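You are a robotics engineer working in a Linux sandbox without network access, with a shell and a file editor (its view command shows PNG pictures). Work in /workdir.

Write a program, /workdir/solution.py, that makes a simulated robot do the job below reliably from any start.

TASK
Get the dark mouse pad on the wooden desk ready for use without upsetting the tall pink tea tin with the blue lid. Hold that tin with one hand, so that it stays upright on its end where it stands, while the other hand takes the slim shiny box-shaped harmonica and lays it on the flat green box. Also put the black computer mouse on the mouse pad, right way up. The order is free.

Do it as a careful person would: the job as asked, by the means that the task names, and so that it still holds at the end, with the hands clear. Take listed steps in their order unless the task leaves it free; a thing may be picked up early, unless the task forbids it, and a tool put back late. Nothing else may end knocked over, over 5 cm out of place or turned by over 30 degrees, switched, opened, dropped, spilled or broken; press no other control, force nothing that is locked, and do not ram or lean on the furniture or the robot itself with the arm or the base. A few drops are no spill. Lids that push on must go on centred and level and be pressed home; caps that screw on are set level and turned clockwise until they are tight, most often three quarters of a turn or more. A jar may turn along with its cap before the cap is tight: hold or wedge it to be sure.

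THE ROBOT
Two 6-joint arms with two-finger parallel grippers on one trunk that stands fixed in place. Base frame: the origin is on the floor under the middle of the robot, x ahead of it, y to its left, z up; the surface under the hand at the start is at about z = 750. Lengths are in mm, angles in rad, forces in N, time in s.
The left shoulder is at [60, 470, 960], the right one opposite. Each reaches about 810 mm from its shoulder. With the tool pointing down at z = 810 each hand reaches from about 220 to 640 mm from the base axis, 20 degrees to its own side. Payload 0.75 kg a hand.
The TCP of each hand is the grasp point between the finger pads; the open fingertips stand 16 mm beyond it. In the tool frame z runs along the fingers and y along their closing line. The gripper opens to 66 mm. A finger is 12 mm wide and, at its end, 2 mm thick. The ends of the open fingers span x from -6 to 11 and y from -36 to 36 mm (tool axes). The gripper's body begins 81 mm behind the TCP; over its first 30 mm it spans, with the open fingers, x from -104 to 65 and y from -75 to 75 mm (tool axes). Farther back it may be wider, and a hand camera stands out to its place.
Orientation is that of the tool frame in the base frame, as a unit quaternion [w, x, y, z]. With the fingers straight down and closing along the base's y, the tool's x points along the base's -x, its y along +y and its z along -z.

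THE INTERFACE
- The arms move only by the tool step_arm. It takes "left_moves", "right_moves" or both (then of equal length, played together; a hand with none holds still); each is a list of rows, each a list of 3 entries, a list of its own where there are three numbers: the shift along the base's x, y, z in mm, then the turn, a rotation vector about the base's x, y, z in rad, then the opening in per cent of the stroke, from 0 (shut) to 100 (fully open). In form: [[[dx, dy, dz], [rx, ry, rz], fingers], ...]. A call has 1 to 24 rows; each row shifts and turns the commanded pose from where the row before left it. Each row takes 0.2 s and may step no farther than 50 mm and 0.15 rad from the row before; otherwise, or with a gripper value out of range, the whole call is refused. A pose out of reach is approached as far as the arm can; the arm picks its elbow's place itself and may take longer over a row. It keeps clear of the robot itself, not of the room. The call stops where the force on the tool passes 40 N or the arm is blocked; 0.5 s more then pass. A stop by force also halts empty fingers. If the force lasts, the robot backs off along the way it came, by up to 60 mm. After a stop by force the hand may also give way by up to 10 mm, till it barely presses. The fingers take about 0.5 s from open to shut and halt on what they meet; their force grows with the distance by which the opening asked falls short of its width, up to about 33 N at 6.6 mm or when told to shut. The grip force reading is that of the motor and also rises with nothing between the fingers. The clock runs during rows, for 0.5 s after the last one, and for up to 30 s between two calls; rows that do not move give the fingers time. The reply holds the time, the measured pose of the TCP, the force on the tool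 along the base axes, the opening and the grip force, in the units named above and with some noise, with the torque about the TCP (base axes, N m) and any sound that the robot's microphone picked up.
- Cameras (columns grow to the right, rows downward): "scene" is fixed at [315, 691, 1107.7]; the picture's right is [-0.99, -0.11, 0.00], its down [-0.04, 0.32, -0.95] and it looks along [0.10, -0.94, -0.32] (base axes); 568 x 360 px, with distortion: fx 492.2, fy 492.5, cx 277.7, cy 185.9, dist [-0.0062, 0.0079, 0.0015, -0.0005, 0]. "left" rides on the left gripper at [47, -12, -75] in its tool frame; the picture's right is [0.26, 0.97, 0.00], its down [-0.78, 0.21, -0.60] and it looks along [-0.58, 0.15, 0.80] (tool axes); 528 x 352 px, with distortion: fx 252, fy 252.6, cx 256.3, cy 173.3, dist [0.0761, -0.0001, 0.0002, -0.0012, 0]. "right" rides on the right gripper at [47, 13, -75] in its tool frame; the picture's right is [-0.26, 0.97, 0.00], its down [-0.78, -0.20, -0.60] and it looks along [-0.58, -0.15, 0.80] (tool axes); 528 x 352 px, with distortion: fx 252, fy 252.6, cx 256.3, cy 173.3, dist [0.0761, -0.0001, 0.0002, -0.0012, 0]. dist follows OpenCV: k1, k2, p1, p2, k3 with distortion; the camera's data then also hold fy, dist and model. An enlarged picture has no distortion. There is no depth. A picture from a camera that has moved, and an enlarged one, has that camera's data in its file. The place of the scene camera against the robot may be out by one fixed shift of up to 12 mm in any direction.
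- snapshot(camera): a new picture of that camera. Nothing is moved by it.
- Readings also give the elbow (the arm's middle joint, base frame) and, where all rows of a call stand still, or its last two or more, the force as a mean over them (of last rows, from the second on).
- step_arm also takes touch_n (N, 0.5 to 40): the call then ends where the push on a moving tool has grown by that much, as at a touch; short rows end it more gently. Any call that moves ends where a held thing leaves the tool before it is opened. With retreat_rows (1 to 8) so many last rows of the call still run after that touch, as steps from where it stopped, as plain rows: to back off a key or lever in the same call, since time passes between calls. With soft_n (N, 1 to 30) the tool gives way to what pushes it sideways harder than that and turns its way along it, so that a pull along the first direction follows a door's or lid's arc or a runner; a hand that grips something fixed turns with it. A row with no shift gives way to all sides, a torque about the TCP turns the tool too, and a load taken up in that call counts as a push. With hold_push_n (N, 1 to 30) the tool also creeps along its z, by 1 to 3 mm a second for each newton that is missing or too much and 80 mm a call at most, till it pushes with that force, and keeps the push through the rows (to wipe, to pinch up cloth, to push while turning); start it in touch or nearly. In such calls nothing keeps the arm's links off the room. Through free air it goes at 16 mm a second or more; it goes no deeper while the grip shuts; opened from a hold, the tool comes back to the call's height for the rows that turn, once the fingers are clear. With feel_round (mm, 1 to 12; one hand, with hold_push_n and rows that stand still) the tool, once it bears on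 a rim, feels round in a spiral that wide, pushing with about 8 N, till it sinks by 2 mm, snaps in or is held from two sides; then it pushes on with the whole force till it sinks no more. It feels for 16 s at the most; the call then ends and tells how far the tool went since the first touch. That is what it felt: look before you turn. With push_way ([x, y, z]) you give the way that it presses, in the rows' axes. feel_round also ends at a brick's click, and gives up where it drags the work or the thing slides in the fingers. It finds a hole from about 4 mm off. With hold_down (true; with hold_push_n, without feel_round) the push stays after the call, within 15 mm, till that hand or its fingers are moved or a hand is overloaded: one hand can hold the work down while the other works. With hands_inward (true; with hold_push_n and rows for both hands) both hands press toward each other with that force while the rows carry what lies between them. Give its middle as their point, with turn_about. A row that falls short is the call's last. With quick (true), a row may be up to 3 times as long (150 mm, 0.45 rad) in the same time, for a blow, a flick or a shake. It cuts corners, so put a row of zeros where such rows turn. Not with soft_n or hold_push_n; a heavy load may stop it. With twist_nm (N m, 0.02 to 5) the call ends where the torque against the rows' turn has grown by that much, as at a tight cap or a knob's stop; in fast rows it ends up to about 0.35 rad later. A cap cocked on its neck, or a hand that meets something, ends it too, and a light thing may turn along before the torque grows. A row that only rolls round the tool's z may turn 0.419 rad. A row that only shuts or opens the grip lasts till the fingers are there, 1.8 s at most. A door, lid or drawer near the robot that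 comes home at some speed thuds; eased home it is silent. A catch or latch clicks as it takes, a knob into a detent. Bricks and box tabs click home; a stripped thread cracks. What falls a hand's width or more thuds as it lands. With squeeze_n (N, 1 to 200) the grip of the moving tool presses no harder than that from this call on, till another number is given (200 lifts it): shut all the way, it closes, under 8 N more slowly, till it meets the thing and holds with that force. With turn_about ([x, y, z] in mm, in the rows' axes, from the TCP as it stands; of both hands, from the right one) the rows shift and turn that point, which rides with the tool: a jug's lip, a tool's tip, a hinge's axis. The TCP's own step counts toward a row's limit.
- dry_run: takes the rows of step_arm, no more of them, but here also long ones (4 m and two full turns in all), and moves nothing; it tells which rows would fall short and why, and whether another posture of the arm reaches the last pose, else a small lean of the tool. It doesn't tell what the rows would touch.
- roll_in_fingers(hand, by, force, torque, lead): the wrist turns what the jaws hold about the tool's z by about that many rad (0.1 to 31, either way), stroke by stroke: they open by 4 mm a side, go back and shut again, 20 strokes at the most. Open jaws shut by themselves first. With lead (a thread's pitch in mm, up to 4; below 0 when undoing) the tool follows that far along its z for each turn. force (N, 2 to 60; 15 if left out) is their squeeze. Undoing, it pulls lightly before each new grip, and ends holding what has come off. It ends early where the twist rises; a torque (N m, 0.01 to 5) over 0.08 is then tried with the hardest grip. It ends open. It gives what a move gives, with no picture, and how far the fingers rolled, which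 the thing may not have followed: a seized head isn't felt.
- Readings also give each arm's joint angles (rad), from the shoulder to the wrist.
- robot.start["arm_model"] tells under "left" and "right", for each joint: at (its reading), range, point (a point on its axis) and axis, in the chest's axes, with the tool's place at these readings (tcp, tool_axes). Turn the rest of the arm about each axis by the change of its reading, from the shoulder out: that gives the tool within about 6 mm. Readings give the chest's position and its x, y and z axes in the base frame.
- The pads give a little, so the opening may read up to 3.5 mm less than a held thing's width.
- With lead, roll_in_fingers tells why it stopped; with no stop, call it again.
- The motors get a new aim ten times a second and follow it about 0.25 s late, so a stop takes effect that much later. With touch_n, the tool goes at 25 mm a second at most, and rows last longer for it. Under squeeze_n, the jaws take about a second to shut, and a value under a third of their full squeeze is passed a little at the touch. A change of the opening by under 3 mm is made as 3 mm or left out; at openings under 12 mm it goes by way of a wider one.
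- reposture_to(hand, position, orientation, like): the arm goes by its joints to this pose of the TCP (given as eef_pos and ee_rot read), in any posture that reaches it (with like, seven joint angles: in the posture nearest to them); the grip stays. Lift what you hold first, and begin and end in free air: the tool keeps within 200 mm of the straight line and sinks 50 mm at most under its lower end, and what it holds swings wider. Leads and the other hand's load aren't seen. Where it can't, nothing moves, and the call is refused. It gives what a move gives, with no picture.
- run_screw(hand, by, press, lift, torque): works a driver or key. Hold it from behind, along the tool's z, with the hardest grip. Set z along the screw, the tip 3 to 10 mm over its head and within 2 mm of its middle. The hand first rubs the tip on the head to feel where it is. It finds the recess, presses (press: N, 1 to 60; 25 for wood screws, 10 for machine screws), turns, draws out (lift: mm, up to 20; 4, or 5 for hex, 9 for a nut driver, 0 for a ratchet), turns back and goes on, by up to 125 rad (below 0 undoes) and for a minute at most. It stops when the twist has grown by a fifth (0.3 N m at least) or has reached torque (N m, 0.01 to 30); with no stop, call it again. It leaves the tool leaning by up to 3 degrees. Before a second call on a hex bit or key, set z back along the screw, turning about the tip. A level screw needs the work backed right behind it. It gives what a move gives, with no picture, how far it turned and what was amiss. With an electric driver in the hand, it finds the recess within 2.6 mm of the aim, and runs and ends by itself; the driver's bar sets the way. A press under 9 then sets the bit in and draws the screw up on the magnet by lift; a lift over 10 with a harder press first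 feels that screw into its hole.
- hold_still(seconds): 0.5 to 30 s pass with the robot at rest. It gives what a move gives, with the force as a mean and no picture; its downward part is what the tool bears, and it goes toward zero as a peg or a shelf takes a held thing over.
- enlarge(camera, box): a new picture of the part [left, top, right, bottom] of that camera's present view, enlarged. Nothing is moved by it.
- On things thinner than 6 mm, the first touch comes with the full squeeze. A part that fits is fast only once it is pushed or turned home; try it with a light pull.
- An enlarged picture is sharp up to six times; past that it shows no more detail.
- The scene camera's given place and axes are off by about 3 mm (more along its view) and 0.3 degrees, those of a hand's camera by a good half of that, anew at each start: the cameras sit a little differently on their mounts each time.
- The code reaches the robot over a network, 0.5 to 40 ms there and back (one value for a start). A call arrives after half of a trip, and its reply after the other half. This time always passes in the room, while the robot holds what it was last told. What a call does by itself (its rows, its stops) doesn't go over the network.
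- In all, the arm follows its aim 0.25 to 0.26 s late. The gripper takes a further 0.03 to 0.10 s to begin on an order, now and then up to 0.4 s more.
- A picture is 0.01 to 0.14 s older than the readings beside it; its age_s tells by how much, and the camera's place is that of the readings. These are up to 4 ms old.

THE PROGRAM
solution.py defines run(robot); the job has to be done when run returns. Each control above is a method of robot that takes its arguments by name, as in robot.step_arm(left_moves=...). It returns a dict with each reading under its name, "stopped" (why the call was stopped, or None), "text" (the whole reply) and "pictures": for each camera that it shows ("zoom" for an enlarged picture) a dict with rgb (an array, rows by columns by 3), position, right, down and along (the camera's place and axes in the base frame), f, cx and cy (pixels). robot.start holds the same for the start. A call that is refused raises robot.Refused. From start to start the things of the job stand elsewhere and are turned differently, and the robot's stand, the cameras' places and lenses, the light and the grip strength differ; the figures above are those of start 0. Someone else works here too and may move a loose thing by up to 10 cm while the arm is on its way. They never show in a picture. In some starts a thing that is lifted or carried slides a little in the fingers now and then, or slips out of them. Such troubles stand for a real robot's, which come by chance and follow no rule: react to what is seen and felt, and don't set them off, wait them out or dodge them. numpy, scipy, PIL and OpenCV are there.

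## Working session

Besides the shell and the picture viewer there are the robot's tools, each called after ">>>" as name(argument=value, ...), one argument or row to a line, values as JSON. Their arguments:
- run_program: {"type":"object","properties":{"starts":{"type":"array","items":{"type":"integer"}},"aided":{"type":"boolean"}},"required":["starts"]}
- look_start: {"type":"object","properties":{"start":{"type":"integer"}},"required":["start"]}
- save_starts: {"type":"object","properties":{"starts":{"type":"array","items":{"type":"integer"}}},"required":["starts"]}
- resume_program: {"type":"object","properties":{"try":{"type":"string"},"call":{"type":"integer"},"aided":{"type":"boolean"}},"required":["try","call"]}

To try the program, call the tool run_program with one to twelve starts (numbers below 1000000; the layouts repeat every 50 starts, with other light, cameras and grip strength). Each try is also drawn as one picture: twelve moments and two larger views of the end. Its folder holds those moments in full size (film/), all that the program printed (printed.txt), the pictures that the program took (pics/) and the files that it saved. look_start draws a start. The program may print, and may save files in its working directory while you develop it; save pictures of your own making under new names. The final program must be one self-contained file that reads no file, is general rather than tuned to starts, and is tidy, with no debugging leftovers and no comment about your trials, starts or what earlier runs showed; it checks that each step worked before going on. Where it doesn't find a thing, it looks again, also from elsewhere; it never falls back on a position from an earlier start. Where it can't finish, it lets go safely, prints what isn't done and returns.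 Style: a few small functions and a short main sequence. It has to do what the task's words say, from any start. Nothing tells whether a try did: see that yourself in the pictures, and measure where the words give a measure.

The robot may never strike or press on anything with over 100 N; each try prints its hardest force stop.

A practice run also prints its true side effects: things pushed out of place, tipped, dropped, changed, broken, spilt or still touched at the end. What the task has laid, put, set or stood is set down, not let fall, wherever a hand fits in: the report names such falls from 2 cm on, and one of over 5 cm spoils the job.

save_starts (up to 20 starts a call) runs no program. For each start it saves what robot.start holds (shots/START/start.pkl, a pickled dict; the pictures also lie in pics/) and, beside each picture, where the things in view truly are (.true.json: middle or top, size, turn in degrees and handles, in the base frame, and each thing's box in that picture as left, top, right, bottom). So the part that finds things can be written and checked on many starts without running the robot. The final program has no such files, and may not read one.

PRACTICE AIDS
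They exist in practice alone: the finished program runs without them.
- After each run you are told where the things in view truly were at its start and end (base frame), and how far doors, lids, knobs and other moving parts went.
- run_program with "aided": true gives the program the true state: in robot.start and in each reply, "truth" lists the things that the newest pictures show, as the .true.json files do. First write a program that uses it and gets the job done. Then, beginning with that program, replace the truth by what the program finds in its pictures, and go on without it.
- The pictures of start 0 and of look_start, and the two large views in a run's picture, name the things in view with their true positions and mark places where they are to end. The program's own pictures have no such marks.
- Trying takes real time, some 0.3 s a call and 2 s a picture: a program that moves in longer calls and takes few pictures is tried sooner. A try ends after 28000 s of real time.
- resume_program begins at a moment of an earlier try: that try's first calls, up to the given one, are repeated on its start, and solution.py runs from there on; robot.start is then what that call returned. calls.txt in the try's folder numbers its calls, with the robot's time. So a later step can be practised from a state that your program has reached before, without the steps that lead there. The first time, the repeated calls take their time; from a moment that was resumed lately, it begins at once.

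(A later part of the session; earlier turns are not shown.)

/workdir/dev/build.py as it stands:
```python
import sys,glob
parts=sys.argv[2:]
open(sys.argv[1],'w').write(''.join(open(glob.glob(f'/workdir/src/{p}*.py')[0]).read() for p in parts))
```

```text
truly, at the start (base frame, mm): tea tin middle [588.0, 194.0, 809.0], turned 172.0 degrees; harmonica middle [477.0, 23.0, 763.0], turned 97.0 degrees; green string box middle [402.0, -116.0, 755.0], turned -31.0 degrees; wireless mouse middle [608.0, -110.0, 769.0], turned 3.0 degrees; mouse pad top [555.0, 141.0, 753.0], turned -90.0 degrees; mobile phone middle [386.0, 780.0, 754.0], turned -78.0 degrees; furry clip microphone middle [567.0, 580.0, 1009.0], turned -90.0 degrees; boom upper arm middle [518.0, 530.0, 965.0], turned to 0.0 degrees (shut -12.0, open 45.0); boom upper link middle [533.0, 546.0, 945.0], turned to 0.0 degrees (shut -12.0, open 45.0); orange usb stick middle [374.0, 855.0, 754.0], turned -71.0 degrees; computer glass door middle [542.0, -207.0, 958.0], turned to 0.0 degrees (shut 0.0, open 42.0); tuner power button middle [413.0, 886.0, 768.0], slid to -0.0 (shut 0.0, open 2.0); toy robot middle [413.0, -231.0, 820.0], turned -140.0 degrees; green string box flap middle [402.0, -117.0, 761.0], turned to -0.0 degrees (shut 0.0, open 150.0); boom elbow middle [633.0, 655.0, 1004.0], turned to -0.0 degrees (shut -35.0, open 15.0); string winder head middle [495.0, 814.0, 757.0], turned to 0.0 degrees (shut 0.0, open 360.0)
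truly, at the end (base frame, mm): tea tin middle [600.0, 209.0, 809.0], turned 172.0 degrees; harmonica middle [403.0, -121.0, 772.0], turned -71.0 degrees; green string box middle [402.0, -116.0, 755.0], turned -31.0 degrees; wireless mouse middle [528.0, 82.0, 772.0], turned -56.0 degrees; mouse pad top [563.0, 157.0, 753.0], turned -89.0 degrees; foam windscreen middle [344.0, 342.0, 981.0], turned 136.0 degrees; microphone middle [337.0, 337.0, 949.0], turned to -0.0 degrees (shut -25.0, open 25.0); boom head middle [389.0, 397.0, 903.0], turned to -0.0 degrees (shut -45.0, open 12.0); microphone cable middle [345.0, 346.0, 868.0]; microphone plug middle [319.0, 323.0, 866.0], turned -90.0 degrees; boom upper arm middle [518.0, 530.0, 965.0], turned to 0.0 degrees (shut -12.0, open 45.0); upper case fan middle [455.0, -410.0, 986.0], turned to 0.0 degrees (shut 0.0, open 360.0); boom upper link middle [533.0, 546.0, 945.0], turned to 0.0 degrees (shut -12.0, open 45.0); furry clip microphone middle [567.0, 580.0, 1009.0], turned -90.0 degrees; toy robot middle [413.0, -231.0, 820.0], turned -140.0 degrees; lower case fan middle [455.0, -410.0, 864.0], turned to 0.0 degrees (shut 0.0, open 360.0)
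truly, parts that move: boom upper arm turns from -12 (shut) to 45 (open) degrees: 0 at the start, 0 to 0 on the way, 0 at the end; boom upper link turns from -12 (shut) to 45 (open) degrees: 0 at the start, 0 to 0 on the way, 0 at the end; computer glass door turns from 0 (shut) to 42 (open) degrees: 0 at the start, 0 to 0 on the way, 0 at the end; tuner power button slides from 0 (shut) to 2 (open) mm: -0 at the start, -0 to -0 on the way, -0 at the end; green string box flap turns from 0 (shut) to 150 (open) degrees: -0 at the start, -0 to -0 on the way, -0 at the end; boom elbow turns from -35 (shut) to 15 (open) degrees: -0 at the start, -0 to -0 on the way, -0 at the end; string winder head turns from 0 (shut) to 360 (open) degrees: 0 at the start, 0 to 0 on the way, 0 at the end; control key slides from 0 (shut) to 4 (open) mm: -0 at the start, -0 to -0 on the way, -0 at the end

start 407888: the program ran to its end; ended at 401 s after 139 calls; force stops 0; side effects: none; picture: runs/046_start407888/film.png
truly, at the start (base frame, mm): tea tin middle [468.0, 182.0, 809.0], turned 53.0 degrees; harmonica middle [551.0, -35.0, 763.0], turned 2.0 degrees; green string box middle [380.0, -184.0, 755.0], turned 97.0 degrees; wireless mouse middle [531.0, -141.0, 769.0], turned 125.0 degrees; mouse pad top [555.0, 91.0, 753.0], turned -90.0 degrees; foam windscreen middle [344.0, 292.0, 981.0], turned 136.0 degrees; microphone middle [337.0, 287.0, 949.0], turned to -0.0 degrees (shut -25.0, open 25.0); microphone mute button middle [307.0, 275.0, 925.0], slid to -0.0 (shut 0.0, open 2.0); microphone plug middle [319.0, 273.0, 866.0], turned -90.0 degrees; lid middle [468.0, 182.0, 860.0], turned 53.0 degrees; microphone cable middle [345.0, 296.0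, 868.0]; computer glass door middle [542.0, -257.0, 958.0], turned to 0.0 degrees (shut 0.0, open 42.0); boom head middle [389.0, 347.0, 903.0], turned to -0.0 degrees (shut -45.0, open 12.0); toy robot middle [413.0, -281.0, 820.0], turned -140.0 degrees; green string box flap middle [381.0, -184.0, 761.0], turned to -0.0 degrees (shut 0.0, open 150.0); second mouse button middle [497.0, -145.0, 773.0], slid to -0.0 (shut 0.0, open 1.0)
truly, at the end (base frame, mm): tea tin middle [465.0, 176.0, 809.0], turned 53.0 degrees; harmonica middle [384.0, -186.0, 772.0], turned -38.0 degrees; green string box middle [380.0, -184.0, 755.0], turned 97.0 degrees; wireless mouse middle [519.0, 14.0, 772.0], turned 121.0 degrees; mouse pad top [554.0, 90.0, 753.0], turned -89.0 degrees; foam windscreen middle [344.0, 292.0, 981.0], turned 136.0 degrees; microphone middle [337.0, 287.0, 949.0], turned to -0.0 degrees (shut -25.0, open 25.0); boom head middle [389.0, 347.0, 903.0], turned to -0.0 degrees (shut -45.0, open 12.0); boom upper arm middle [518.0, 480.0, 965.0], turned to 0.0 degrees (shut -12.0, open 45.0); microphone cable middle [345.0, 296.0, 868.0]; microphone plug middle [319.0, 273.0, 866.0], turned -90.0 degrees; upper case fan middle [455.0, -460.0, 986.0], turned to 0.0 degrees (shut 0.0, open 360.0); furry clip microphone middle [567.0, 530.0, 1009.0], turned -90.0 degrees; boom upper link middle [533.0, 496.0, 945.0], turned to 0.0 degrees (shut -12.0, open 45.0); toy robot middle [413.0, -281.0, 820.0], turned -140.0 degrees; lower case fan middle [455.0, -460.0, 864.0], turned to 0.0 degrees (shut 0.0, open 360.0)
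truly, parts that move: microphone turns from -25 (shut) to 25 (open) degrees: -0 at the start, -0 to -0 on the way, -0 at the end; microphone mute button slides from 0 (shut) to 2 (open) mm: -0 at the start, -0 to -0 on the way, -0 at the end; computer glass door turns from 0 (shut) to 42 (open) degrees: 0 at the start, 0 to 0 on the way, 0 at the end; boom head turns from -45 (shut) to 12 (open) degrees: -0 at the start, -0 to -0 on the way, -0 at the end; green string box flap turns from 0 (shut) to 150 (open) degrees: -0 at the start, -0 to -0 on the way, -0 at the end; second mouse button slides from 0 (shut) to 1 (open) mm: -0 at the start, -0 to -0 on the way, -0 at the end; down arrow key slides from 0 (shut) to 4 (open) mm: -0 at the start, -0 to -0 on the way, -0 at the end; end key slides from 0 (shut) to 4 (open) mm: -0 at the start, -0 to -0 on the way, -0 at the end

start 271948: the program ran to its end; ended at 961 s after 299 calls; force stops 1, the hardest at 40 N; side effects: none; picture: runs/046_start271948/film.png
truly, at the start (base frame, mm): tea tin middle [485.0, 201.0, 809.0], turned -36.0 degrees; harmonica middle [507.0, 25.0, 763.0], turned -103.0 degrees; green string box middle [444.0, -114.0, 755.0], turned -23.0 degrees; wireless mouse middle [596.0, -124.0, 769.0], turned 10.0 degrees; mouse pad top [555.0, 141.0, 753.0], turned -90.0 degrees; foam windscreen middle [344.0, 342.0, 981.0], turned 136.0 degrees; microphone middle [337.0, 337.0, 949.0], turned to -0.0 degrees (shut -25.0, open 25.0); microphone mute button middle [307.0, 325.0, 925.0], slid to -0.0 (shut 0.0, open 2.0); microphone plug middle [319.0, 323.0, 866.0], turned -90.0 degrees; lid middle [485.0, 201.0, 860.0], turned -36.0 degrees; computer glass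 door middle [543.0, -207.0, 958.0], turned to -0.0 degrees (shut 0.0, open 42.0); toy robot middle [413.0, -231.0, 820.0], turned -140.0 degrees; green string box flap middle [444.0, -115.0, 761.0], turned to -0.0 degrees (shut 0.0, open 150.0); upper case fan middle [455.0, -409.0, 986.0], turned to 0.0 degrees (shut 0.0, open 360.0); forward arrow key middle [534.0, 317.0, 778.0], slid to -0.0 (shut 0.0, open 4.0); computer power button middle [417.0, -440.0, 1134.0], slid to -0.0 (shut 0.0, open 2.0)
truly, at the end (base frame, mm): tea tin middle [484.0, 196.0, 809.0], turned -34.0 degrees; harmonica middle [447.0, -120.0, 772.0], turned 107.0 degrees; green string box middle [444.0, -114.0, 755.0], turned -23.0 degrees; wireless mouse middle [527.0, 97.0, 772.0], turned 118.0 degrees; mouse pad top [558.0, 144.0, 753.0], turned -88.0 degrees; foam windscreen middle [344.0, 342.0, 981.0], turned 136.0 degrees; microphone middle [337.0, 337.0, 949.0], turned to -0.0 degrees (shut -25.0, open 25.0); boom head middle [389.0, 397.0, 903.0], turned to -0.0 degrees (shut -45.0, open 12.0); computer power button middle [419.0, -422.0, 1134.0], slid to -0.0 (shut 0.0, open 2.0); microphone cable middle [345.0, 346.0, 868.0]; microphone plug middle [319.0, 323.0, 866.0], turned -90.0 degrees; boom upper arm middle [518.0, 530.0, 965.0], turned to 0.0 degrees (shut -12.0, open 45.0); upper case fan middle [460.0, -395.0, 986.0], turned to -1.0 degrees (shut 0.0, open 360.0); boom upper link middle [533.0, 546.0, 945.0], turned to 0.0 degrees (shut -12.0, open 45.0); furry clip microphone middle [567.0, 580.0, 1009.0], turned -90.0 degrees; lower case fan middle [460.0, -395.0, 864.0], turned to -1.0 degrees (shut 0.0, open 360.0)
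truly, parts that move: microphone turns from -25 (shut) to 25 (open) degrees: -0 at the start, -0 to -0 on the way, -0 at the end; microphone mute button slides from 0 (shut) to 2 (open) mm: -0 at the start, -0 to -0 on the way, -0 at the end; computer glass door turns from 0 (shut) to 42 (open) degrees: -0 at the start, -0 to 10.8 on the way, -0 at the end; green string box flap turns from 0 (shut) to 150 (open) degrees: -0 at the start, -0 to -0 on the way, -0 at the end; upper case fan turns from 0 (shut) to 360 (open) degrees: 0 at the start, -1 to 0.3 on the way, -1 at the end; forward arrow key slides from 0 (shut) to 4 (open) mm: -0 at the start, -0 to -0 on the way, -0 at the end; computer power button slides from 0 (shut) to 2 (open) mm: -0 at the start, -0 to -0 on the way, -0 at the end; down arrow key slides from 0 (shut) to 4 (open) mm: -0 at the start, -0 to -0 on the way, -0 at the end

start 663132: the program ran to its end; ended at 298 s after 118 calls; force stops 0; side effects: none; picture: runs/046_start663132/film.png
truly, at the start (base frame, mm): tea tin middle [573.0, 104.0, 809.0], turned -86.0 degrees; harmonica middle [408.0, 146.0, 763.0], turned 171.0 degrees; green string box middle [334.0, -180.0, 755.0], turned -4.0 degrees; wireless mouse middle [507.0, -181.0, 769.0], turned 52.0 degrees; foam windscreen middle [294.0, 292.0, 981.0], turned 136.0 degrees; microphone middle [287.0, 287.0, 949.0], turned to -0.0 degrees (shut -25.0, open 25.0); boom head middle [339.0, 347.0, 903.0], turned to -0.0 degrees (shut -45.0, open 12.0); microphone cable middle [295.0, 296.0, 868.0]; microphone plug middle [269.0, 273.0, 866.0], turned -90.0 degrees; computer glass door middle [492.0, -257.0, 958.0], turned to 0.0 degrees (shut 0.0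, open 42.0); forward arrow key middle [484.0, 268.0, 778.0], slid to -0.0 (shut 0.0, open 4.0); lid middle [573.0, 104.0, 860.0], turned -86.0 degrees; end key middle [503.0, 267.0, 780.0], slid to -0.0 (shut 0.0, open 4.0); down arrow key middle [484.0, 287.0, 778.0], slid to -0.0 (shut 0.0, open 4.0); up arrow key middle [503.0, 286.0, 780.0], slid to -0.0 (shut 0.0, open 4.0); page down key middle [522.0, 266.0, 782.0], slid to -0.0 (shut 0.0, open 4.0)
truly, at the end (base frame, mm): tea tin middle [574.0, 98.0, 809.0], turned -87.0 degrees; harmonica middle [338.0, -184.0, 772.0], turned 123.0 degrees; green string box middle [334.0, -180.0, 755.0], turned -4.0 degrees; wireless mouse middle [478.0, 7.0, 772.0], turned 89.0 degrees; mouse pad top [505.0, 89.0, 753.0], turned -90.0 degrees; foam windscreen middle [294.0, 292.0, 981.0], turned 136.0 degrees; boom head middle [339.0, 347.0, 903.0], turned to -0.0 degrees (shut -45.0, open 12.0); boom upper arm middle [468.0, 480.0, 965.0], turned to 0.0 degrees (shut -12.0, open 45.0); microphone middle [287.0, 287.0, 949.0], turned to -0.0 degrees (shut -25.0, open 25.0); furry clip microphone middle [517.0, 530.0, 1009.0], turned -90.0 degrees; boom upper link middle [483.0, 496.0, 945.0], turned to 0.0 degrees (shut -12.0, open 45.0); upper case fan middle [405.0, -460.0, 986.0], turned to 0.0 degrees (shut 0.0, open 360.0); microphone cable middle [295.0, 296.0, 868.0]; microphone plug middle [269.0, 273.0, 866.0], turned -90.0 degrees; toy robot middle [363.0, -281.0, 820.0], turned -140.0 degrees; computer glass door middle [492.0, -257.0, 958.0], turned to 0.0 degrees (shut 0.0, open 42.0)
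truly, parts that move: microphone turns from -25 (shut) to 25 (open) degrees: -0 at the start, -0 to -0 on the way, -0 at the end; boom head turns from -45 (shut) to 12 (open) degrees: -0 at the start, -0 to -0 on the way, -0 at the end; computer glass door turns from 0 (shut) to 42 (open) degrees: 0 at the start, 0 to 0 on the way, 0 at the end; forward arrow key slides from 0 (shut) to 4 (open) mm: -0 at the start, -0 to -0 on the way, -0 at the end; end key slides from 0 (shut) to 4 (open) mm: -0 at the start, -0 to -0 on the way, -0 at the end; down arrow key slides from 0 (shut) to 4 (open) mm: -0 at the start, -0 to -0 on the way, -0 at the end; up arrow key slides from 0 (shut) to 4 (open) mm: -0 at the start, -0 to -0 on the way, -0 at the end; page down key slides from 0 (shut) to 4 (open) mm: -0 at the start, -0 to -0 on the way, -0 at the end

start 37811: the program ran to its end; ended at 537 s after 176 calls; force stops 0; side effects: none; picture: runs/046_start37811/film.png
truly, at the start (base frame, mm): tea tin middle [489.0, 169.0, 809.0], turned -37.0 degrees; harmonica middle [544.0, 80.0, 763.0], turned -171.0 degrees; green string box middle [317.0, -184.0, 755.0], turned -178.0 degrees; wireless mouse middle [556.0, -146.0, 769.0], turned 4.0 degrees; mouse pad top [505.0, 91.0, 753.0], turned -90.0 degrees; computer glass door middle [492.0, -257.0, 958.0], turned to 0.0 degrees (shut 0.0, open 42.0); foam windscreen middle [294.0, 292.0, 981.0], turned 136.0 degrees; microphone middle [287.0, 287.0, 949.0], turned to -0.0 degrees (shut -25.0, open 25.0); microphone mute button middle [257.0, 275.0, 925.0], slid to -0.0 (shut 0.0, open 2.0); microphone plug middle [269.0, 273.0, 866.0], turned -90.0 degrees; toy robot middle [363.0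, -281.0, 820.0], turned -140.0 degrees; lid middle [489.0, 169.0, 860.0], turned -37.0 degrees; boom head middle [339.0, 347.0, 903.0], turned to -0.0 degrees (shut -45.0, open 12.0); green string box flap middle [317.0, -183.0, 761.0], turned to -0.0 degrees (shut 0.0, open 150.0); mouse back button middle [527.0, -148.0, 769.0], slid to -0.0 (shut 0.0, open 1.0); mouse forward button middle [526.0, -133.0, 769.0], slid to -0.0 (shut 0.0, open 1.0)
truly, at the end (base frame, mm): tea tin middle [489.0, 167.0, 809.0], turned -36.0 degrees; harmonica middle [316.0, -187.0, 772.0], turned 47.0 degrees; green string box middle [317.0, -184.0, 755.0], turned -178.0 degrees; wireless mouse middle [486.0, 38.0, 772.0], turned 97.0 degrees; mouse pad top [508.0, 92.0, 753.0], turned -89.0 degrees; foam windscreen middle [294.0, 292.0, 981.0], turned 136.0 degrees; boom head middle [339.0, 347.0, 903.0], turned to -0.0 degrees (shut -45.0, open 12.0); boom upper arm middle [468.0, 480.0, 965.0], turned to 0.0 degrees (shut -12.0, open 45.0); microphone middle [287.0, 287.0, 949.0], turned to -0.0 degrees (shut -25.0, open 25.0); boom upper link middle [483.0, 496.0, 945.0], turned to 0.0 degrees (shut -12.0, open 45.0); computer power button middle [367.0, -490.0, 1134.0], slid to -0.0 (shut 0.0, open 2.0); microphone cable middle [295.0, 296.0, 868.0]; computer lighting button middle [395.0, -490.0, 1134.0], slid to -0.0 (shut 0.0, open 2.0); microphone plug middle [269.0, 273.0, 866.0], turned -90.0 degrees; toy robot middle [363.0, -281.0, 820.0], turned -140.0 degrees; computer glass door middle [492.0, -257.0, 958.0], turned to 0.0 degrees (shut 0.0, open 42.0)
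truly, parts that move: computer glass door turns from 0 (shut) to 42 (open) degrees: 0 at the start, 0 to 0 on the way, 0 at the end; microphone turns from -25 (shut) to 25 (open) degrees: -0 at the start, -0 to -0 on the way, -0 at the end; microphone mute button slides from 0 (shut) to 2 (open) mm: -0 at the start, -0 to -0 on the way, -0 at the end; boom head turns from -45 (shut) to 12 (open) degrees: -0 at the start, -0 to -0 on the way, -0 at the end; green string box flap turns from 0 (shut) to 150 (open) degrees: -0 at the start, -0 to -0 on the way, -0 at the end; mouse back button slides from 0 (shut) to 1 (open) mm: -0 at the start, -0 to 0.2 on the way, -0 at the end; mouse forward button slides from 0 (shut) to 1 (open) mm: -0 at the start, -0 to 0.2 on the way, -0 at the end; forward arrow key slides from 0 (shut) to 4 (open) mm: -0 at the start, -0 to -0 on the way, -0 at the end

start 466480: the program ran to its end; ended at 456 s after 168 calls; force stops 0; side effects: none; picture: runs/046_start466480/film.png
truly, at the start (base frame, mm): tea tin middle [490.0, 191.0, 809.0], turned 176.0 degrees; harmonica middle [408.0, 11.0, 763.0], turned 75.0 degrees; green string box middle [368.0, -149.0, 755.0], turned -173.0 degrees; wireless mouse middle [538.0, -169.0, 769.0], turned 100.0 degrees; mouse pad top [505.0, 91.0, 753.0], turned -90.0 degrees; foam windscreen middle [294.0, 292.0, 981.0], turned 136.0 degrees; microphone middle [287.0, 287.0, 949.0], turned to -0.0 degrees (shut -25.0, open 25.0); microphone mute button middle [257.0, 275.0, 925.0], slid to -0.0 (shut 0.0, open 2.0); computer glass door middle [492.0, -257.0, 958.0], turned to 0.0 degrees (shut 0.0, open 42.0); microphone plug middle [269.0, 273.0, 866.0], turned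 -90.0 degrees; microphone cable middle [295.0, 296.0, 868.0]; toy robot middle [363.0, -281.0, 820.0], turned -140.0 degrees; lid middle [490.0, 191.0, 860.0], turned 176.0 degrees; boom head middle [339.0, 347.0, 903.0], turned to -0.0 degrees (shut -45.0, open 12.0); green string box flap middle [368.0, -148.0, 761.0], turned to -0.0 degrees (shut 0.0, open 150.0); second mouse button middle [506.0, -158.0, 773.0], slid to -0.0 (shut 0.0, open 1.0)
truly, at the end (base frame, mm): tea tin middle [490.0, 186.0, 809.0], turned 177.0 degrees; harmonica middle [369.0, -149.0, 772.0], turned 49.0 degrees; green string box middle [368.0, -149.0, 755.0], turned -173.0 degrees; wireless mouse middle [513.0, 50.0, 772.0], turned 102.0 degrees; mouse pad top [505.0, 89.0, 753.0], turned -90.0 degrees; foam windscreen middle [294.0, 292.0, 981.0], turned 136.0 degrees; boom head middle [339.0, 347.0, 903.0], turned to -0.0 degrees (shut -45.0, open 12.0); microphone middle [287.0, 287.0, 949.0], turned to -0.0 degrees (shut -25.0, open 25.0); boom upper arm middle [468.0, 480.0, 965.0], turned to 0.0 degrees (shut -12.0, open 45.0); furry clip microphone middle [517.0, 530.0, 1009.0], turned -90.0 degrees; boom upper link middle [483.0, 496.0, 945.0], turned to 0.0 degrees (shut -12.0, open 45.0); upper case fan middle [405.0, -460.0, 986.0], turned to 0.0 degrees (shut 0.0, open 360.0); microphone cable middle [295.0, 296.0, 868.0]; microphone plug middle [269.0, 273.0, 866.0], turned -90.0 degrees; toy robot middle [363.0, -281.0, 820.0], turned -140.0 degrees; computer glass door middle [492.0, -257.0, 958.0], turned to 0.0 degrees (shut 0.0, open 42.0)
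truly, parts that move: microphone turns from -25 (shut) to 25 (open) degrees: -0 at the start, -0 to -0 on the way, -0 at the end; microphone mute button slides from 0 (shut) to 2 (open) mm: -0 at the start, -0 to -0 on the way, -0 at the end; computer glass door turns from 0 (shut) to 42 (open) degrees: 0 at the start, 0 to 0 on the way, 0 at the end; boom head turns from -45 (shut) to 12 (open) degrees: -0 at the start, -0 to -0 on the way, -0 at the end; green string box flap turns from 0 (shut) to 150 (open) degrees: -0 at the start, -0 to -0 on the way, -0 at the end; second mouse button slides from 0 (shut) to 1 (open) mm: -0 at the start, -0 to -0 on the way, -0 at the end; forward arrow key slides from 0 (shut) to 4 (open) mm: -0 at the start, -0 to -0 on the way, -0 at the end; end key slides from 0 (shut) to 4 (open) mm: -0 at the start, -0 to -0 on the way, -0 at the end

start 708137: the program ran to its end; ended at 376 s after 139 calls; force stops 0; side effects: none; picture: runs/046_start708137/film.png
truly, at the start (base frame, mm): tea tin middle [551.0, 135.0, 809.0], turned -146.0 degrees; harmonica middle [481.0, -39.0, 763.0], turned -40.0 degrees; green string box middle [429.0, -172.0, 755.0], turned 97.0 degrees; wireless mouse middle [579.0, -170.0, 769.0], turned 86.0 degrees; toy robot middle [413.0, -281.0, 820.0], turned -140.0 degrees; computer glass door middle [542.0, -257.0, 958.0], turned to 0.0 degrees (shut 0.0, open 42.0); green string box flap middle [430.0, -172.0, 761.0], turned to -0.0 degrees (shut 0.0, open 150.0); furry clip microphone middle [567.0, 530.0, 1009.0], turned -90.0 degrees; boom upper arm middle [518.0, 480.0, 965.0], turned to 0.0 degrees (shut -12.0, open 45.0); boom upper link middle [533.0, 496.0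, 945.0], turned to 0.0 degrees (shut -12.0, open 45.0); mobile phone middle [386.0, 730.0, 754.0], turned -78.0 degrees; boom elbow middle [633.0, 605.0, 1004.0], turned to -0.0 degrees (shut -35.0, open 15.0); upper case fan middle [455.0, -460.0, 986.0], turned to 0.0 degrees (shut 0.0, open 360.0); orange usb stick middle [374.0, 805.0, 754.0], turned -71.0 degrees; tuner power button middle [413.0, 836.0, 768.0], slid to -0.0 (shut 0.0, open 2.0); main mouse button middle [548.0, -183.0, 774.0], slid to -0.0 (shut 0.0, open 1.0)
truly, at the end (base frame, mm): tea tin middle [556.0, 128.0, 809.0], turned -147.0 degrees; harmonica middle [432.0, -169.0, 772.0], turned 49.0 degrees; green string box middle [429.0, -172.0, 755.0], turned 97.0 degrees; wireless mouse middle [529.0, 5.0, 772.0], turned 103.0 degrees; mouse pad top [557.0, 89.0, 753.0], turned -90.0 degrees; foam windscreen middle [344.0, 292.0, 981.0], turned 136.0 degrees; microphone middle [337.0, 287.0, 949.0], turned to -0.0 degrees (shut -25.0, open 25.0); boom head middle [389.0, 347.0, 903.0], turned to -0.0 degrees (shut -45.0, open 12.0); boom upper arm middle [518.0, 480.0, 965.0], turned to 0.0 degrees (shut -12.0, open 45.0); microphone cable middle [345.0, 296.0, 868.0]; microphone plug middle [319.0, 273.0, 866.0], turned -90.0 degrees; boom upper link middle [533.0, 496.0, 945.0], turned to 0.0 degrees (shut -12.0, open 45.0); furry clip microphone middle [567.0, 530.0, 1009.0], turned -90.0 degrees; upper case fan middle [455.0, -460.0, 986.0], turned to 0.0 degrees (shut 0.0, open 360.0); toy robot middle [413.0, -281.0, 820.0], turned -140.0 degrees; lower case fan middle [455.0, -460.0, 864.0], turned to 0.0 degrees (shut 0.0, open 360.0)
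truly, parts that move: computer glass door turns from 0 (shut) to 42 (open) degrees: 0 at the start, 0 to 0 on the way, 0 at the end; green string box flap turns from 0 (shut) to 150 (open) degrees: -0 at the start, -0 to -0 on the way, -0 at the end; boom upper arm turns from -12 (shut) to 45 (open) degrees: 0 at the start, 0 to 0 on the way, 0 at the end; boom upper link turns from -12 (shut) to 45 (open) degrees: 0 at the start, 0 to 0 on the way, 0 at the end; boom elbow turns from -35 (shut) to 15 (open) degrees: -0 at the start, -0 to -0 on the way, -0 at the end; upper case fan turns from 0 (shut) to 360 (open) degrees: 0 at the start, 0 to 0 on the way, 0 at the end; tuner power button slides from 0 (shut) to 2 (open) mm: -0 at the start, -0 to -0 on the way, -0 at the end; main mouse button slides from 0 (shut) to 1 (open) mm: -0 at the start, -0 to -0 on the way, -0 at the end

start 686427: the program ran to its end; ended at 544 s after 156 calls; force stops 0; side effects: none; picture: runs/046_start686427/film.png
truly, at the start (base frame, mm): tea tin middle [424.0, 47.0, 809.0], turned -27.0 degrees; harmonica middle [560.0, 56.0, 763.0], turned -4.0 degrees; green string box middle [338.0, -143.0, 755.0], turned -83.0 degrees; wireless mouse middle [516.0, -125.0, 769.0], turned -77.0 degrees; mouse pad top [505.0, 91.0, 753.0], turned -90.0 degrees; foam windscreen middle [294.0, 292.0, 981.0], turned 136.0 degrees; microphone middle [287.0, 287.0, 949.0], turned to -0.0 degrees (shut -25.0, open 25.0); microphone mute button middle [257.0, 275.0, 925.0], slid to -0.0 (shut 0.0, open 2.0); computer glass door middle [492.0, -257.0, 958.0], turned to -0.0 degrees (shut 0.0, open 42.0); toy robot middle [363.0, -281.0, 820.0], turned -140.0 degrees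; microphone plug middle [269.0, 273.0, 866.0], turned -90.0 degrees; lid middle [424.0, 47.0, 860.0], turned -27.0 degrees; green string box flap middle [337.0, -143.0, 761.0], turned to -0.0 degrees (shut 0.0, open 150.0); boom head middle [339.0, 347.0, 903.0], turned to -0.0 degrees (shut -45.0, open 12.0); upper case fan middle [405.0, -459.0, 986.0], turned to -0.0 degrees (shut 0.0, open 360.0); mouse back button middle [509.0, -97.0, 769.0], slid to -0.0 (shut 0.0, open 1.0)
truly, at the end (base frame, mm): tea tin middle [435.0, 44.0, 809.0], turned -28.0 degrees; harmonica middle [343.0, -134.0, 772.0], turned 40.0 degrees; green string box middle [338.0, -143.0, 755.0], turned -83.0 degrees; wireless mouse middle [572.0, -29.0, 772.0], turned -87.0 degrees; mouse pad top [509.0, 90.0, 753.0], turned -90.0 degrees; foam windscreen middle [294.0, 292.0, 981.0], turned 136.0 degrees; microphone middle [287.0, 287.0, 949.0], turned to -0.0 degrees (shut -25.0, open 25.0); boom head middle [339.0, 347.0, 903.0], turned to -0.0 degrees (shut -45.0, open 12.0); boom upper arm middle [468.0, 480.0, 965.0], turned to 0.0 degrees (shut -12.0, open 45.0); furry clip microphone middle [517.0, 530.0, 1009.0], turned -90.0 degrees; upper case fan middle [405.0, -459.0, 986.0], turned to -0.0 degrees (shut 0.0, open 360.0); boom upper link middle [483.0, 496.0, 945.0], turned to 0.0 degrees (shut -12.0, open 45.0); microphone cable middle [295.0, 296.0, 868.0]; toy robot middle [363.0, -281.0, 820.0], turned -140.0 degrees; microphone plug middle [269.0, 273.0, 866.0], turned -90.0 degrees; computer glass door middle [492.0, -257.0, 958.0], turned to -0.0 degrees (shut 0.0, open 42.0)
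truly, parts that move: microphone turns from -25 (shut) to 25 (open) degrees: -0 at the start, -0 to -0 on the way, -0 at the end; microphone mute button slides from 0 (shut) to 2 (open) mm: -0 at the start, -0 to -0 on the way, -0 at the end; computer glass door turns from 0 (shut) to 42 (open) degrees: -0 at the start, -0 to -0 on the way, -0 at the end; green string box flap turns from 0 (shut) to 150 (open) degrees: -0 at the start, -0 to -0 on the way, -0 at the end; boom head turns from -45 (shut) to 12 (open) degrees: -0 at the start, -0 to -0 on the way, -0 at the end; upper case fan turns from 0 (shut) to 360 (open) degrees: -0 at the start, -0 to -0 on the way, -0 at the end; mouse back button slides from 0 (shut) to 1 (open) mm: -0 at the start, -0 to -0 on the way, -0 at the end; forward arrow key slides from 0 (shut) to 4 (open) mm: -0 at the start, -0 to -0 on the way, -0 at the end

start 600859: the program ran to its end; ended at 333 s after 133 calls; force stops 0; side effects: none; picture: runs/046_start600859/film.png
truly, at the start (base frame, mm): tea tin middle [560.0, 186.0, 809.0], turned 167.0 degrees; harmonica middle [502.0, 65.0, 763.0], turned 74.0 degrees; green string box middle [373.0, -98.0, 755.0], turned 67.0 degrees; wireless mouse middle [538.0, -113.0, 769.0], turned 47.0 degrees; mouse pad top [555.0, 141.0, 753.0], turned -90.0 degrees; foam windscreen middle [344.0, 342.0, 981.0], turned 136.0 degrees; microphone middle [337.0, 337.0, 949.0], turned to -0.0 degrees (shut -25.0, open 25.0); microphone mute button middle [307.0, 325.0, 925.0], slid to -0.0 (shut 0.0, open 2.0); microphone plug middle [319.0, 323.0, 866.0], turned -90.0 degrees; microphone cable middle [345.0, 346.0, 868.0]; boom head middle [389.0, 397.0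, 903.0], turned to -0.0 degrees (shut -45.0, open 12.0); lid middle [560.0, 186.0, 860.0], turned 167.0 degrees; computer glass door middle [542.0, -207.0, 958.0], turned to 0.0 degrees (shut 0.0, open 42.0); green string box flap middle [374.0, -98.0, 761.0], turned to -0.0 degrees (shut 0.0, open 150.0); toy robot middle [413.0, -231.0, 820.0], turned -140.0 degrees; main mouse button middle [505.0, -104.0, 774.0], slid to -0.0 (shut 0.0, open 1.0)
truly, at the end (base frame, mm): tea tin middle [561.0, 176.0, 809.0], turned 168.0 degrees; harmonica middle [372.0, -95.0, 772.0], turned 19.0 degrees; green string box middle [373.0, -98.0, 755.0], turned 67.0 degrees; wireless mouse middle [515.0, 60.0, 772.0], turned 127.0 degrees; mouse pad top [556.0, 137.0, 753.0], turned -90.0 degrees; foam windscreen middle [344.0, 342.0, 981.0], turned 136.0 degrees; microphone middle [337.0, 337.0, 949.0], turned to -0.0 degrees (shut -25.0, open 25.0); boom head middle [389.0, 397.0, 903.0], turned to -0.0 degrees (shut -45.0, open 12.0); microphone cable middle [345.0, 346.0, 868.0]; microphone plug middle [319.0, 323.0, 866.0], turned -90.0 degrees; boom upper arm middle [518.0, 530.0, 965.0], turned to 0.0 degrees (shut -12.0, open 45.0); upper case fan middle [455.0, -410.0, 986.0], turned to 0.0 degrees (shut 0.0, open 360.0); boom upper link middle [533.0, 546.0, 945.0], turned to 0.0 degrees (shut -12.0, open 45.0); furry clip microphone middle [567.0, 580.0, 1009.0], turned -90.0 degrees; toy robot middle [413.0, -231.0, 820.0], turned -140.0 degrees; lower case fan middle [455.0, -410.0, 864.0], turned to 0.0 degrees (shut 0.0, open 360.0)
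truly, parts that move: microphone turns from -25 (shut) to 25 (open) degrees: -0 at the start, -0 to -0 on the way, -0 at the end; microphone mute button slides from 0 (shut) to 2 (open) mm: -0 at the start, -0 to -0 on the way, -0 at the end; boom head turns from -45 (shut) to 12 (open) degrees: -0 at the start, -0 to -0 on the way, -0 at the end; computer glass door turns from 0 (shut) to 42 (open) degrees: 0 at the start, 0 to 0 on the way, 0 at the end; green string box flap turns from 0 (shut) to 150 (open) degrees: -0 at the start, -0 to -0 on the way, -0 at the end; main mouse button slides from 0 (shut) to 1 (open) mm: -0 at the start, -0 to -0 on the way, -0 at the end; boom upper arm turns from -12 (shut) to 45 (open) degrees: 0 at the start, 0 to 0 on the way, 0 at the end; boom upper link turns from -12 (shut) to 45 (open) degrees: 0 at the start, 0 to 0 on the way, 0 at the end
```

View /workdir/runs/046_start271948/film.png

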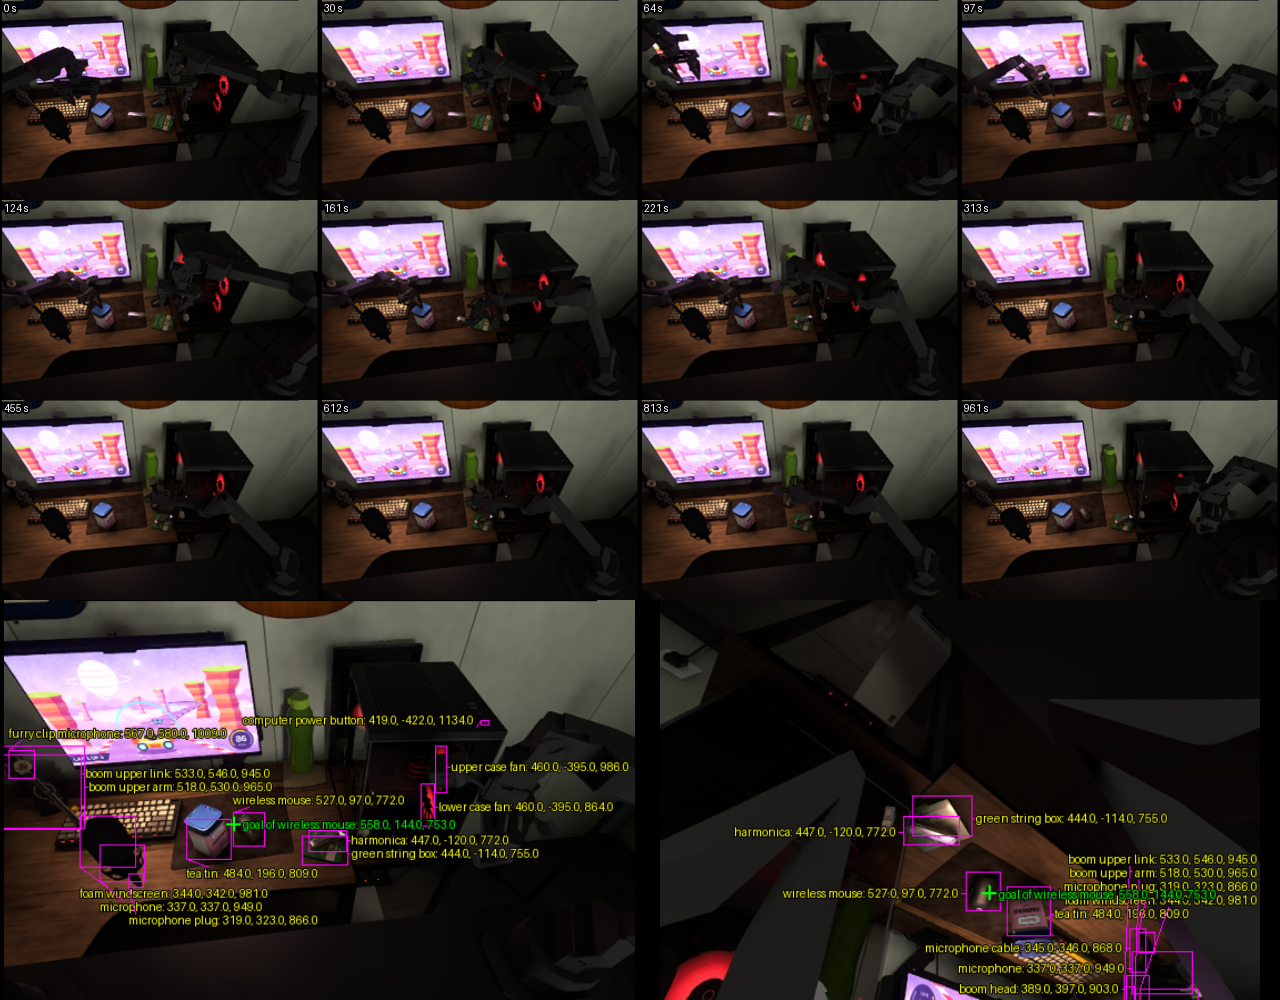

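```bash
cd /workdir/runs/046_start271948; ls; cat printed.txt | tail; ls film pics | head -120 | tr '\n' ' '; sed -n 95,300p calls.txt | cut -c1-200 | head -40; cat ../046_start*/printed.txt | grep -v "^$" | head
```

```text
calls.txt
film
film.png
pics
printed.txt
solution.py
film: 00_0s.png 01_30s.png 02_64s.png 03_97s.png 04_124s.png 05_161s.png 06_221s.png 07_313s.png 08_455s.png 09_612s.png 10_813s.png 11_961s.png  pics: 000_left.json 000_left.png 000_right.json 000_right.png 000_scene.json 000_scene.png 002_right.json 002_right.png 005_right.json 005_right.png 007_right.json 007_right.png 014_right.json 014_right.png 017_right.json 017_right.png 021_right.json 021_right.png 024_right.json 024_right.png 026_right.json 026_right.png 035_left.json 035_left.png 039_left.json 039_left.png 043_left.json 043_left.png 050_left.json 050_left.png 067_right.json 067_right.png 102_right.json 102_right.png 105_right.json 105_right.png 114_right.json 114_right.png 120_right.json 120_right.png 125_right.json 125_right.png 142_right.json 142_right.png 146_right.json 146_right.png 159_right.json 159_right.png 164_right.json 164_right.png 167_right.json 167_right.png 184_right.json 184_right.png 188_right.json 188_right.png 191_right.json 191_right.png 207_right.json 207_right.png 209_right.json 209_right.png 211_right.json 211_right.png 215_right.json 215_right.png 217_right.json 217_right.png 232_right.json 232_right.png 236_right.json 236_right.png 239_right.json 239_right.png 256_right.json 256_right.png 258_right.json 258_right.png 260_right.json 260_right.png 265_right.json 265_right.png 268_right.json 268_right.png 283_right.json 283_right.png 285_right.json 285_right.png 287_right.json 287_right.png 292_right.json 292_right.png 295_right.json 295_right.png 312_right.json 312_right.png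 314_right.json 314_right.png 334_right.json 334_right.png 336_right.json 336_right.png 338_right.json 338_right.png 340_right.json 95 290.4 s step_arm
96 291.9 s step_arm
97 291.9 s snapshot
98 295.8 s step_arm
99 296.9 s step_arm
100 298.2 s step_arm
101 299.4 s step_arm
102 301.5 s step_arm
103 302.6 s step_arm
104 308.0 s step_arm
105 312.7 s step_arm
106 313.7 s step_arm
107 314.8 s step_arm
108 317.5 s step_arm
109 319.1 s step_arm
110 323.4 s step_arm
111 325.0 s step_arm
112 325.0 s snapshot
113 360.3 s step_arm
114 362.7 s step_arm
115 362.7 s snapshot
116 367.7 s step_arm
117 370.0 s step_arm
118 372.1 s step_arm
119 374.1 s step_arm
120 379.4 s step_arm
121 384.1 s step_arm
122 385.1 s step_arm
123 386.2 s step_arm
124 388.3 s step_arm
125 391.2 s step_arm
126 392.7 s step_arm
127 392.7 s snapshot
128 428.1 s step_arm
129 430.4 s step_arm
130 432.5 s step_arm
131 432.6 s snapshot
132 436.6 s step_arm
133 438.1 s step_arm
134 438.2 s snapshot
```

```bash
cd /workdir; grep -v "step_arm$\|snapshot$" runs/046_start271948/calls.txt | head; sed -n 48,96p runs/046_start271948/calls.txt | awk '{printf "%s %s %s | ", $1,$2,substr($4,1,4)}'; python dev/build.py solution.py p1 p2 p3 p4 p5 x0; python - <<'EOF'
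import cv2,numpy as np
d='/workdir/runs/046_start271948/film/'
import glob
fs=sorted(glob.glob(d+'*.png'))
ims=[cv2.imread(f) for f in fs]
print(ims[0].shape)
g=lambda i:(255*(i/255.)**.5).astype(np.uint8)
sel=[g(ims[k]) for k in (4,5,6,7)]
cv2.imwrite('/tmp/a.png',np.vstack([np.hstack(sel[:2]),np.hstack(sel[2:])]))
EOF
```

```text
48 135.1 step | 49 135.1 snap | 50 137.8 step | 51 139.0 step | 52 140.3 step | 53 142.7 step | 54 144.4 step | 55 145.7 step | 56 147.4 step | 57 149.2 step | 58 155.5 step | 59 160.8 step | 60 166.1 step | 61 166.9 step | 62 172.2 step | 63 177.6 step | 64 183.0 step | 65 184.5 step | 66 187.1 step | 67 192.4 step | 68 197.8 step | 69 203.1 step | 70 207.2 step | 71 208.8 step | 72 212.9 step | 73 213.8 step | 74 215.2 step | 75 217.5 step | 76 219.5 step | 77 219.6 snap | 78 221.0 step | 79 221.0 snap | 80 222.2 step | 81 224.3 step | 82 225.7 step | 83 227.6 step | 84 232.9 step | 85 235.9 step | 86 241.0 step | 87 241.0 snap | 88 242.2 step | 89 277.5 step | 90 280.4 step | 91 283.0 step | 92 283.0 snap | 93 284.5 step | 94 286.6 step | 95 290.4 step | 96 291.9 step | (400, 640, 3)
```

View /tmp/a.png

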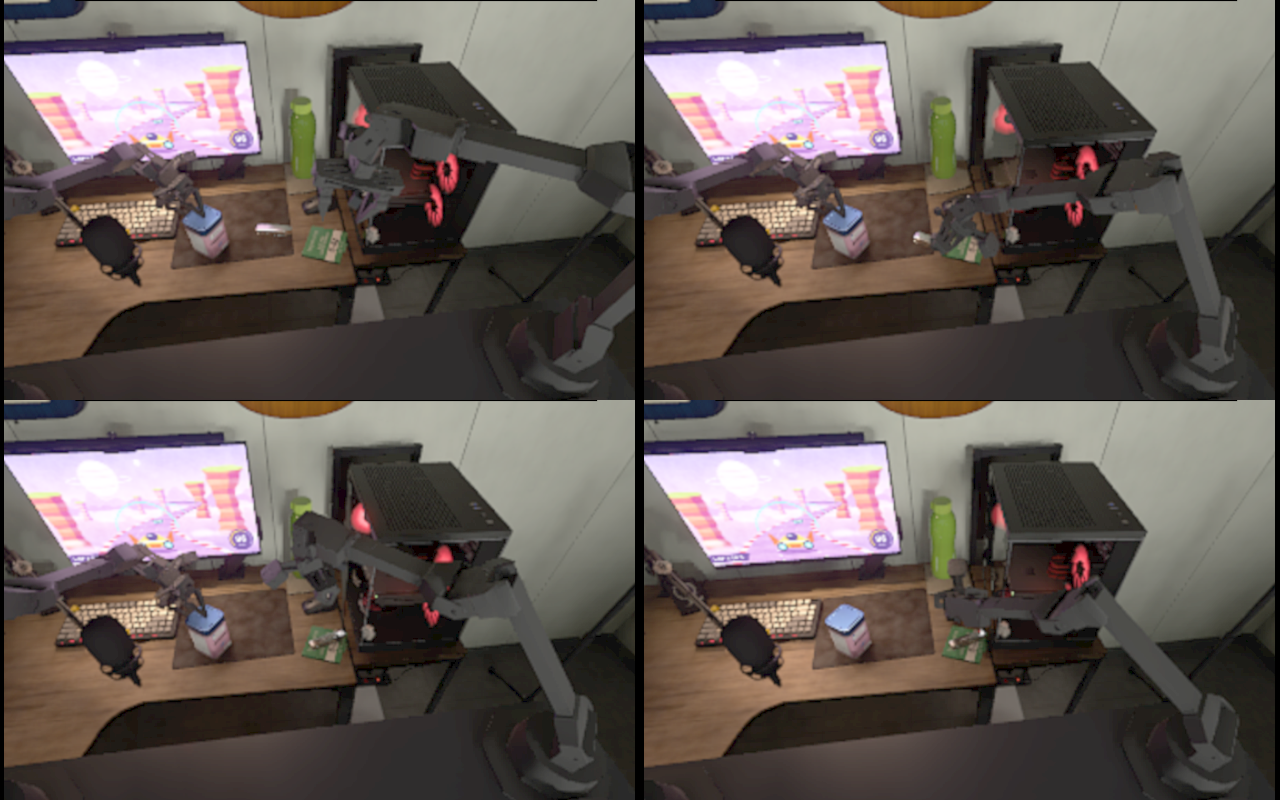

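>>> run_program(
  starts=[271948],
  aided=true,
)

```text
start 271948: the program ran to its end; ended at 984 s after 297 calls; force stops 3, the hardest at 40 N; side effects: none; picture: runs/047_start271948/film.png
truly, at the start (base frame, mm): tea tin middle [485.0, 201.0, 809.0], turned -36.0 degrees; harmonica middle [507.0, 25.0, 763.0], turned -103.0 degrees; green string box middle [444.0, -114.0, 755.0], turned -23.0 degrees; wireless mouse middle [596.0, -124.0, 769.0], turned 10.0 degrees; mouse pad top [555.0, 141.0, 753.0], turned -90.0 degrees; foam windscreen middle [344.0, 342.0, 981.0], turned 136.0 degrees; microphone middle [337.0, 337.0, 949.0], turned to -0.0 degrees (shut -25.0, open 25.0); microphone mute button middle [307.0, 325.0, 925.0], slid to -0.0 (shut 0.0, open 2.0); microphone plug middle [319.0, 323.0, 866.0], turned -90.0 degrees; lid middle [485.0, 201.0, 860.0], turned -36.0 degrees; computer glass door middle [543.0, -207.0, 958.0], turned to -0.0 degrees (shut 0.0, open 42.0); toy robot middle [413.0, -231.0, 820.0], turned -140.0 degrees; green string box flap middle [444.0, -115.0, 761.0], turned to -0.0 degrees (shut 0.0, open 150.0); upper case fan middle [455.0, -409.0, 986.0], turned to 0.0 degrees (shut 0.0, open 360.0); forward arrow key middle [534.0, 317.0, 778.0], slid to -0.0 (shut 0.0, open 4.0); computer power button middle [417.0, -440.0, 1134.0], slid to -0.0 (shut 0.0, open 2.0)
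truly, at the end (base frame, mm): tea tin middle [484.0, 200.0, 809.0], turned -34.0 degrees; harmonica middle [444.0, -116.0, 772.0], turned 112.0 degrees; green string box middle [444.0, -114.0, 755.0], turned -22.0 degrees; wireless mouse middle [533.0, 99.0, 772.0], turned 122.0 degrees; mouse pad top [557.0, 145.0, 753.0], turned -88.0 degrees; foam windscreen middle [344.0, 342.0, 981.0], turned 136.0 degrees; microphone middle [337.0, 337.0, 949.0], turned to -0.0 degrees (shut -25.0, open 25.0); boom head middle [389.0, 397.0, 903.0], turned to -0.0 degrees (shut -45.0, open 12.0); microphone cable middle [345.0, 346.0, 868.0]; computer power button middle [419.0, -437.0, 1134.0], slid to -0.0 (shut 0.0, open 2.0); microphone plug middle [319.0, 323.0, 866.0], turned -90.0 degrees; boom upper arm middle [518.0, 530.0, 965.0], turned to 0.0 degrees (shut -12.0, open 45.0); upper case fan middle [457.0, -407.0, 986.0], turned to -0.4 degrees (shut 0.0, open 360.0); boom upper link middle [533.0, 546.0, 945.0], turned to 0.0 degrees (shut -12.0, open 45.0); furry clip microphone middle [567.0, 580.0, 1009.0], turned -90.0 degrees; toy robot middle [418.0, -228.0, 820.0], turned -141.0 degrees
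truly, parts that move: microphone turns from -25 (shut) to 25 (open) degrees: -0 at the start, -0 to -0 on the way, -0 at the end; microphone mute button slides from 0 (shut) to 2 (open) mm: -0 at the start, -0 to -0 on the way, -0 at the end; computer glass door turns from 0 (shut) to 42 (open) degrees: -0 at the start, -0 to -0 on the way, -0 at the end; green string box flap turns from 0 (shut) to 150 (open) degrees: -0 at the start, -0 to -0 on the way, -0 at the end; upper case fan turns from 0 (shut) to 360 (open) degrees: 0 at the start, -0.4 to 0 on the way, -0.4 at the end; forward arrow key slides from 0 (shut) to 4 (open) mm: -0 at the start, -0 to -0 on the way, -0 at the end; computer power button slides from 0 (shut) to 2 (open) mm: -0 at the start, -0 to -0 on the way, -0 at the end; down arrow key slides from 0 (shut) to 4 (open) mm: -0 at the start, -0 to -0 on the way, -0 at the end
```

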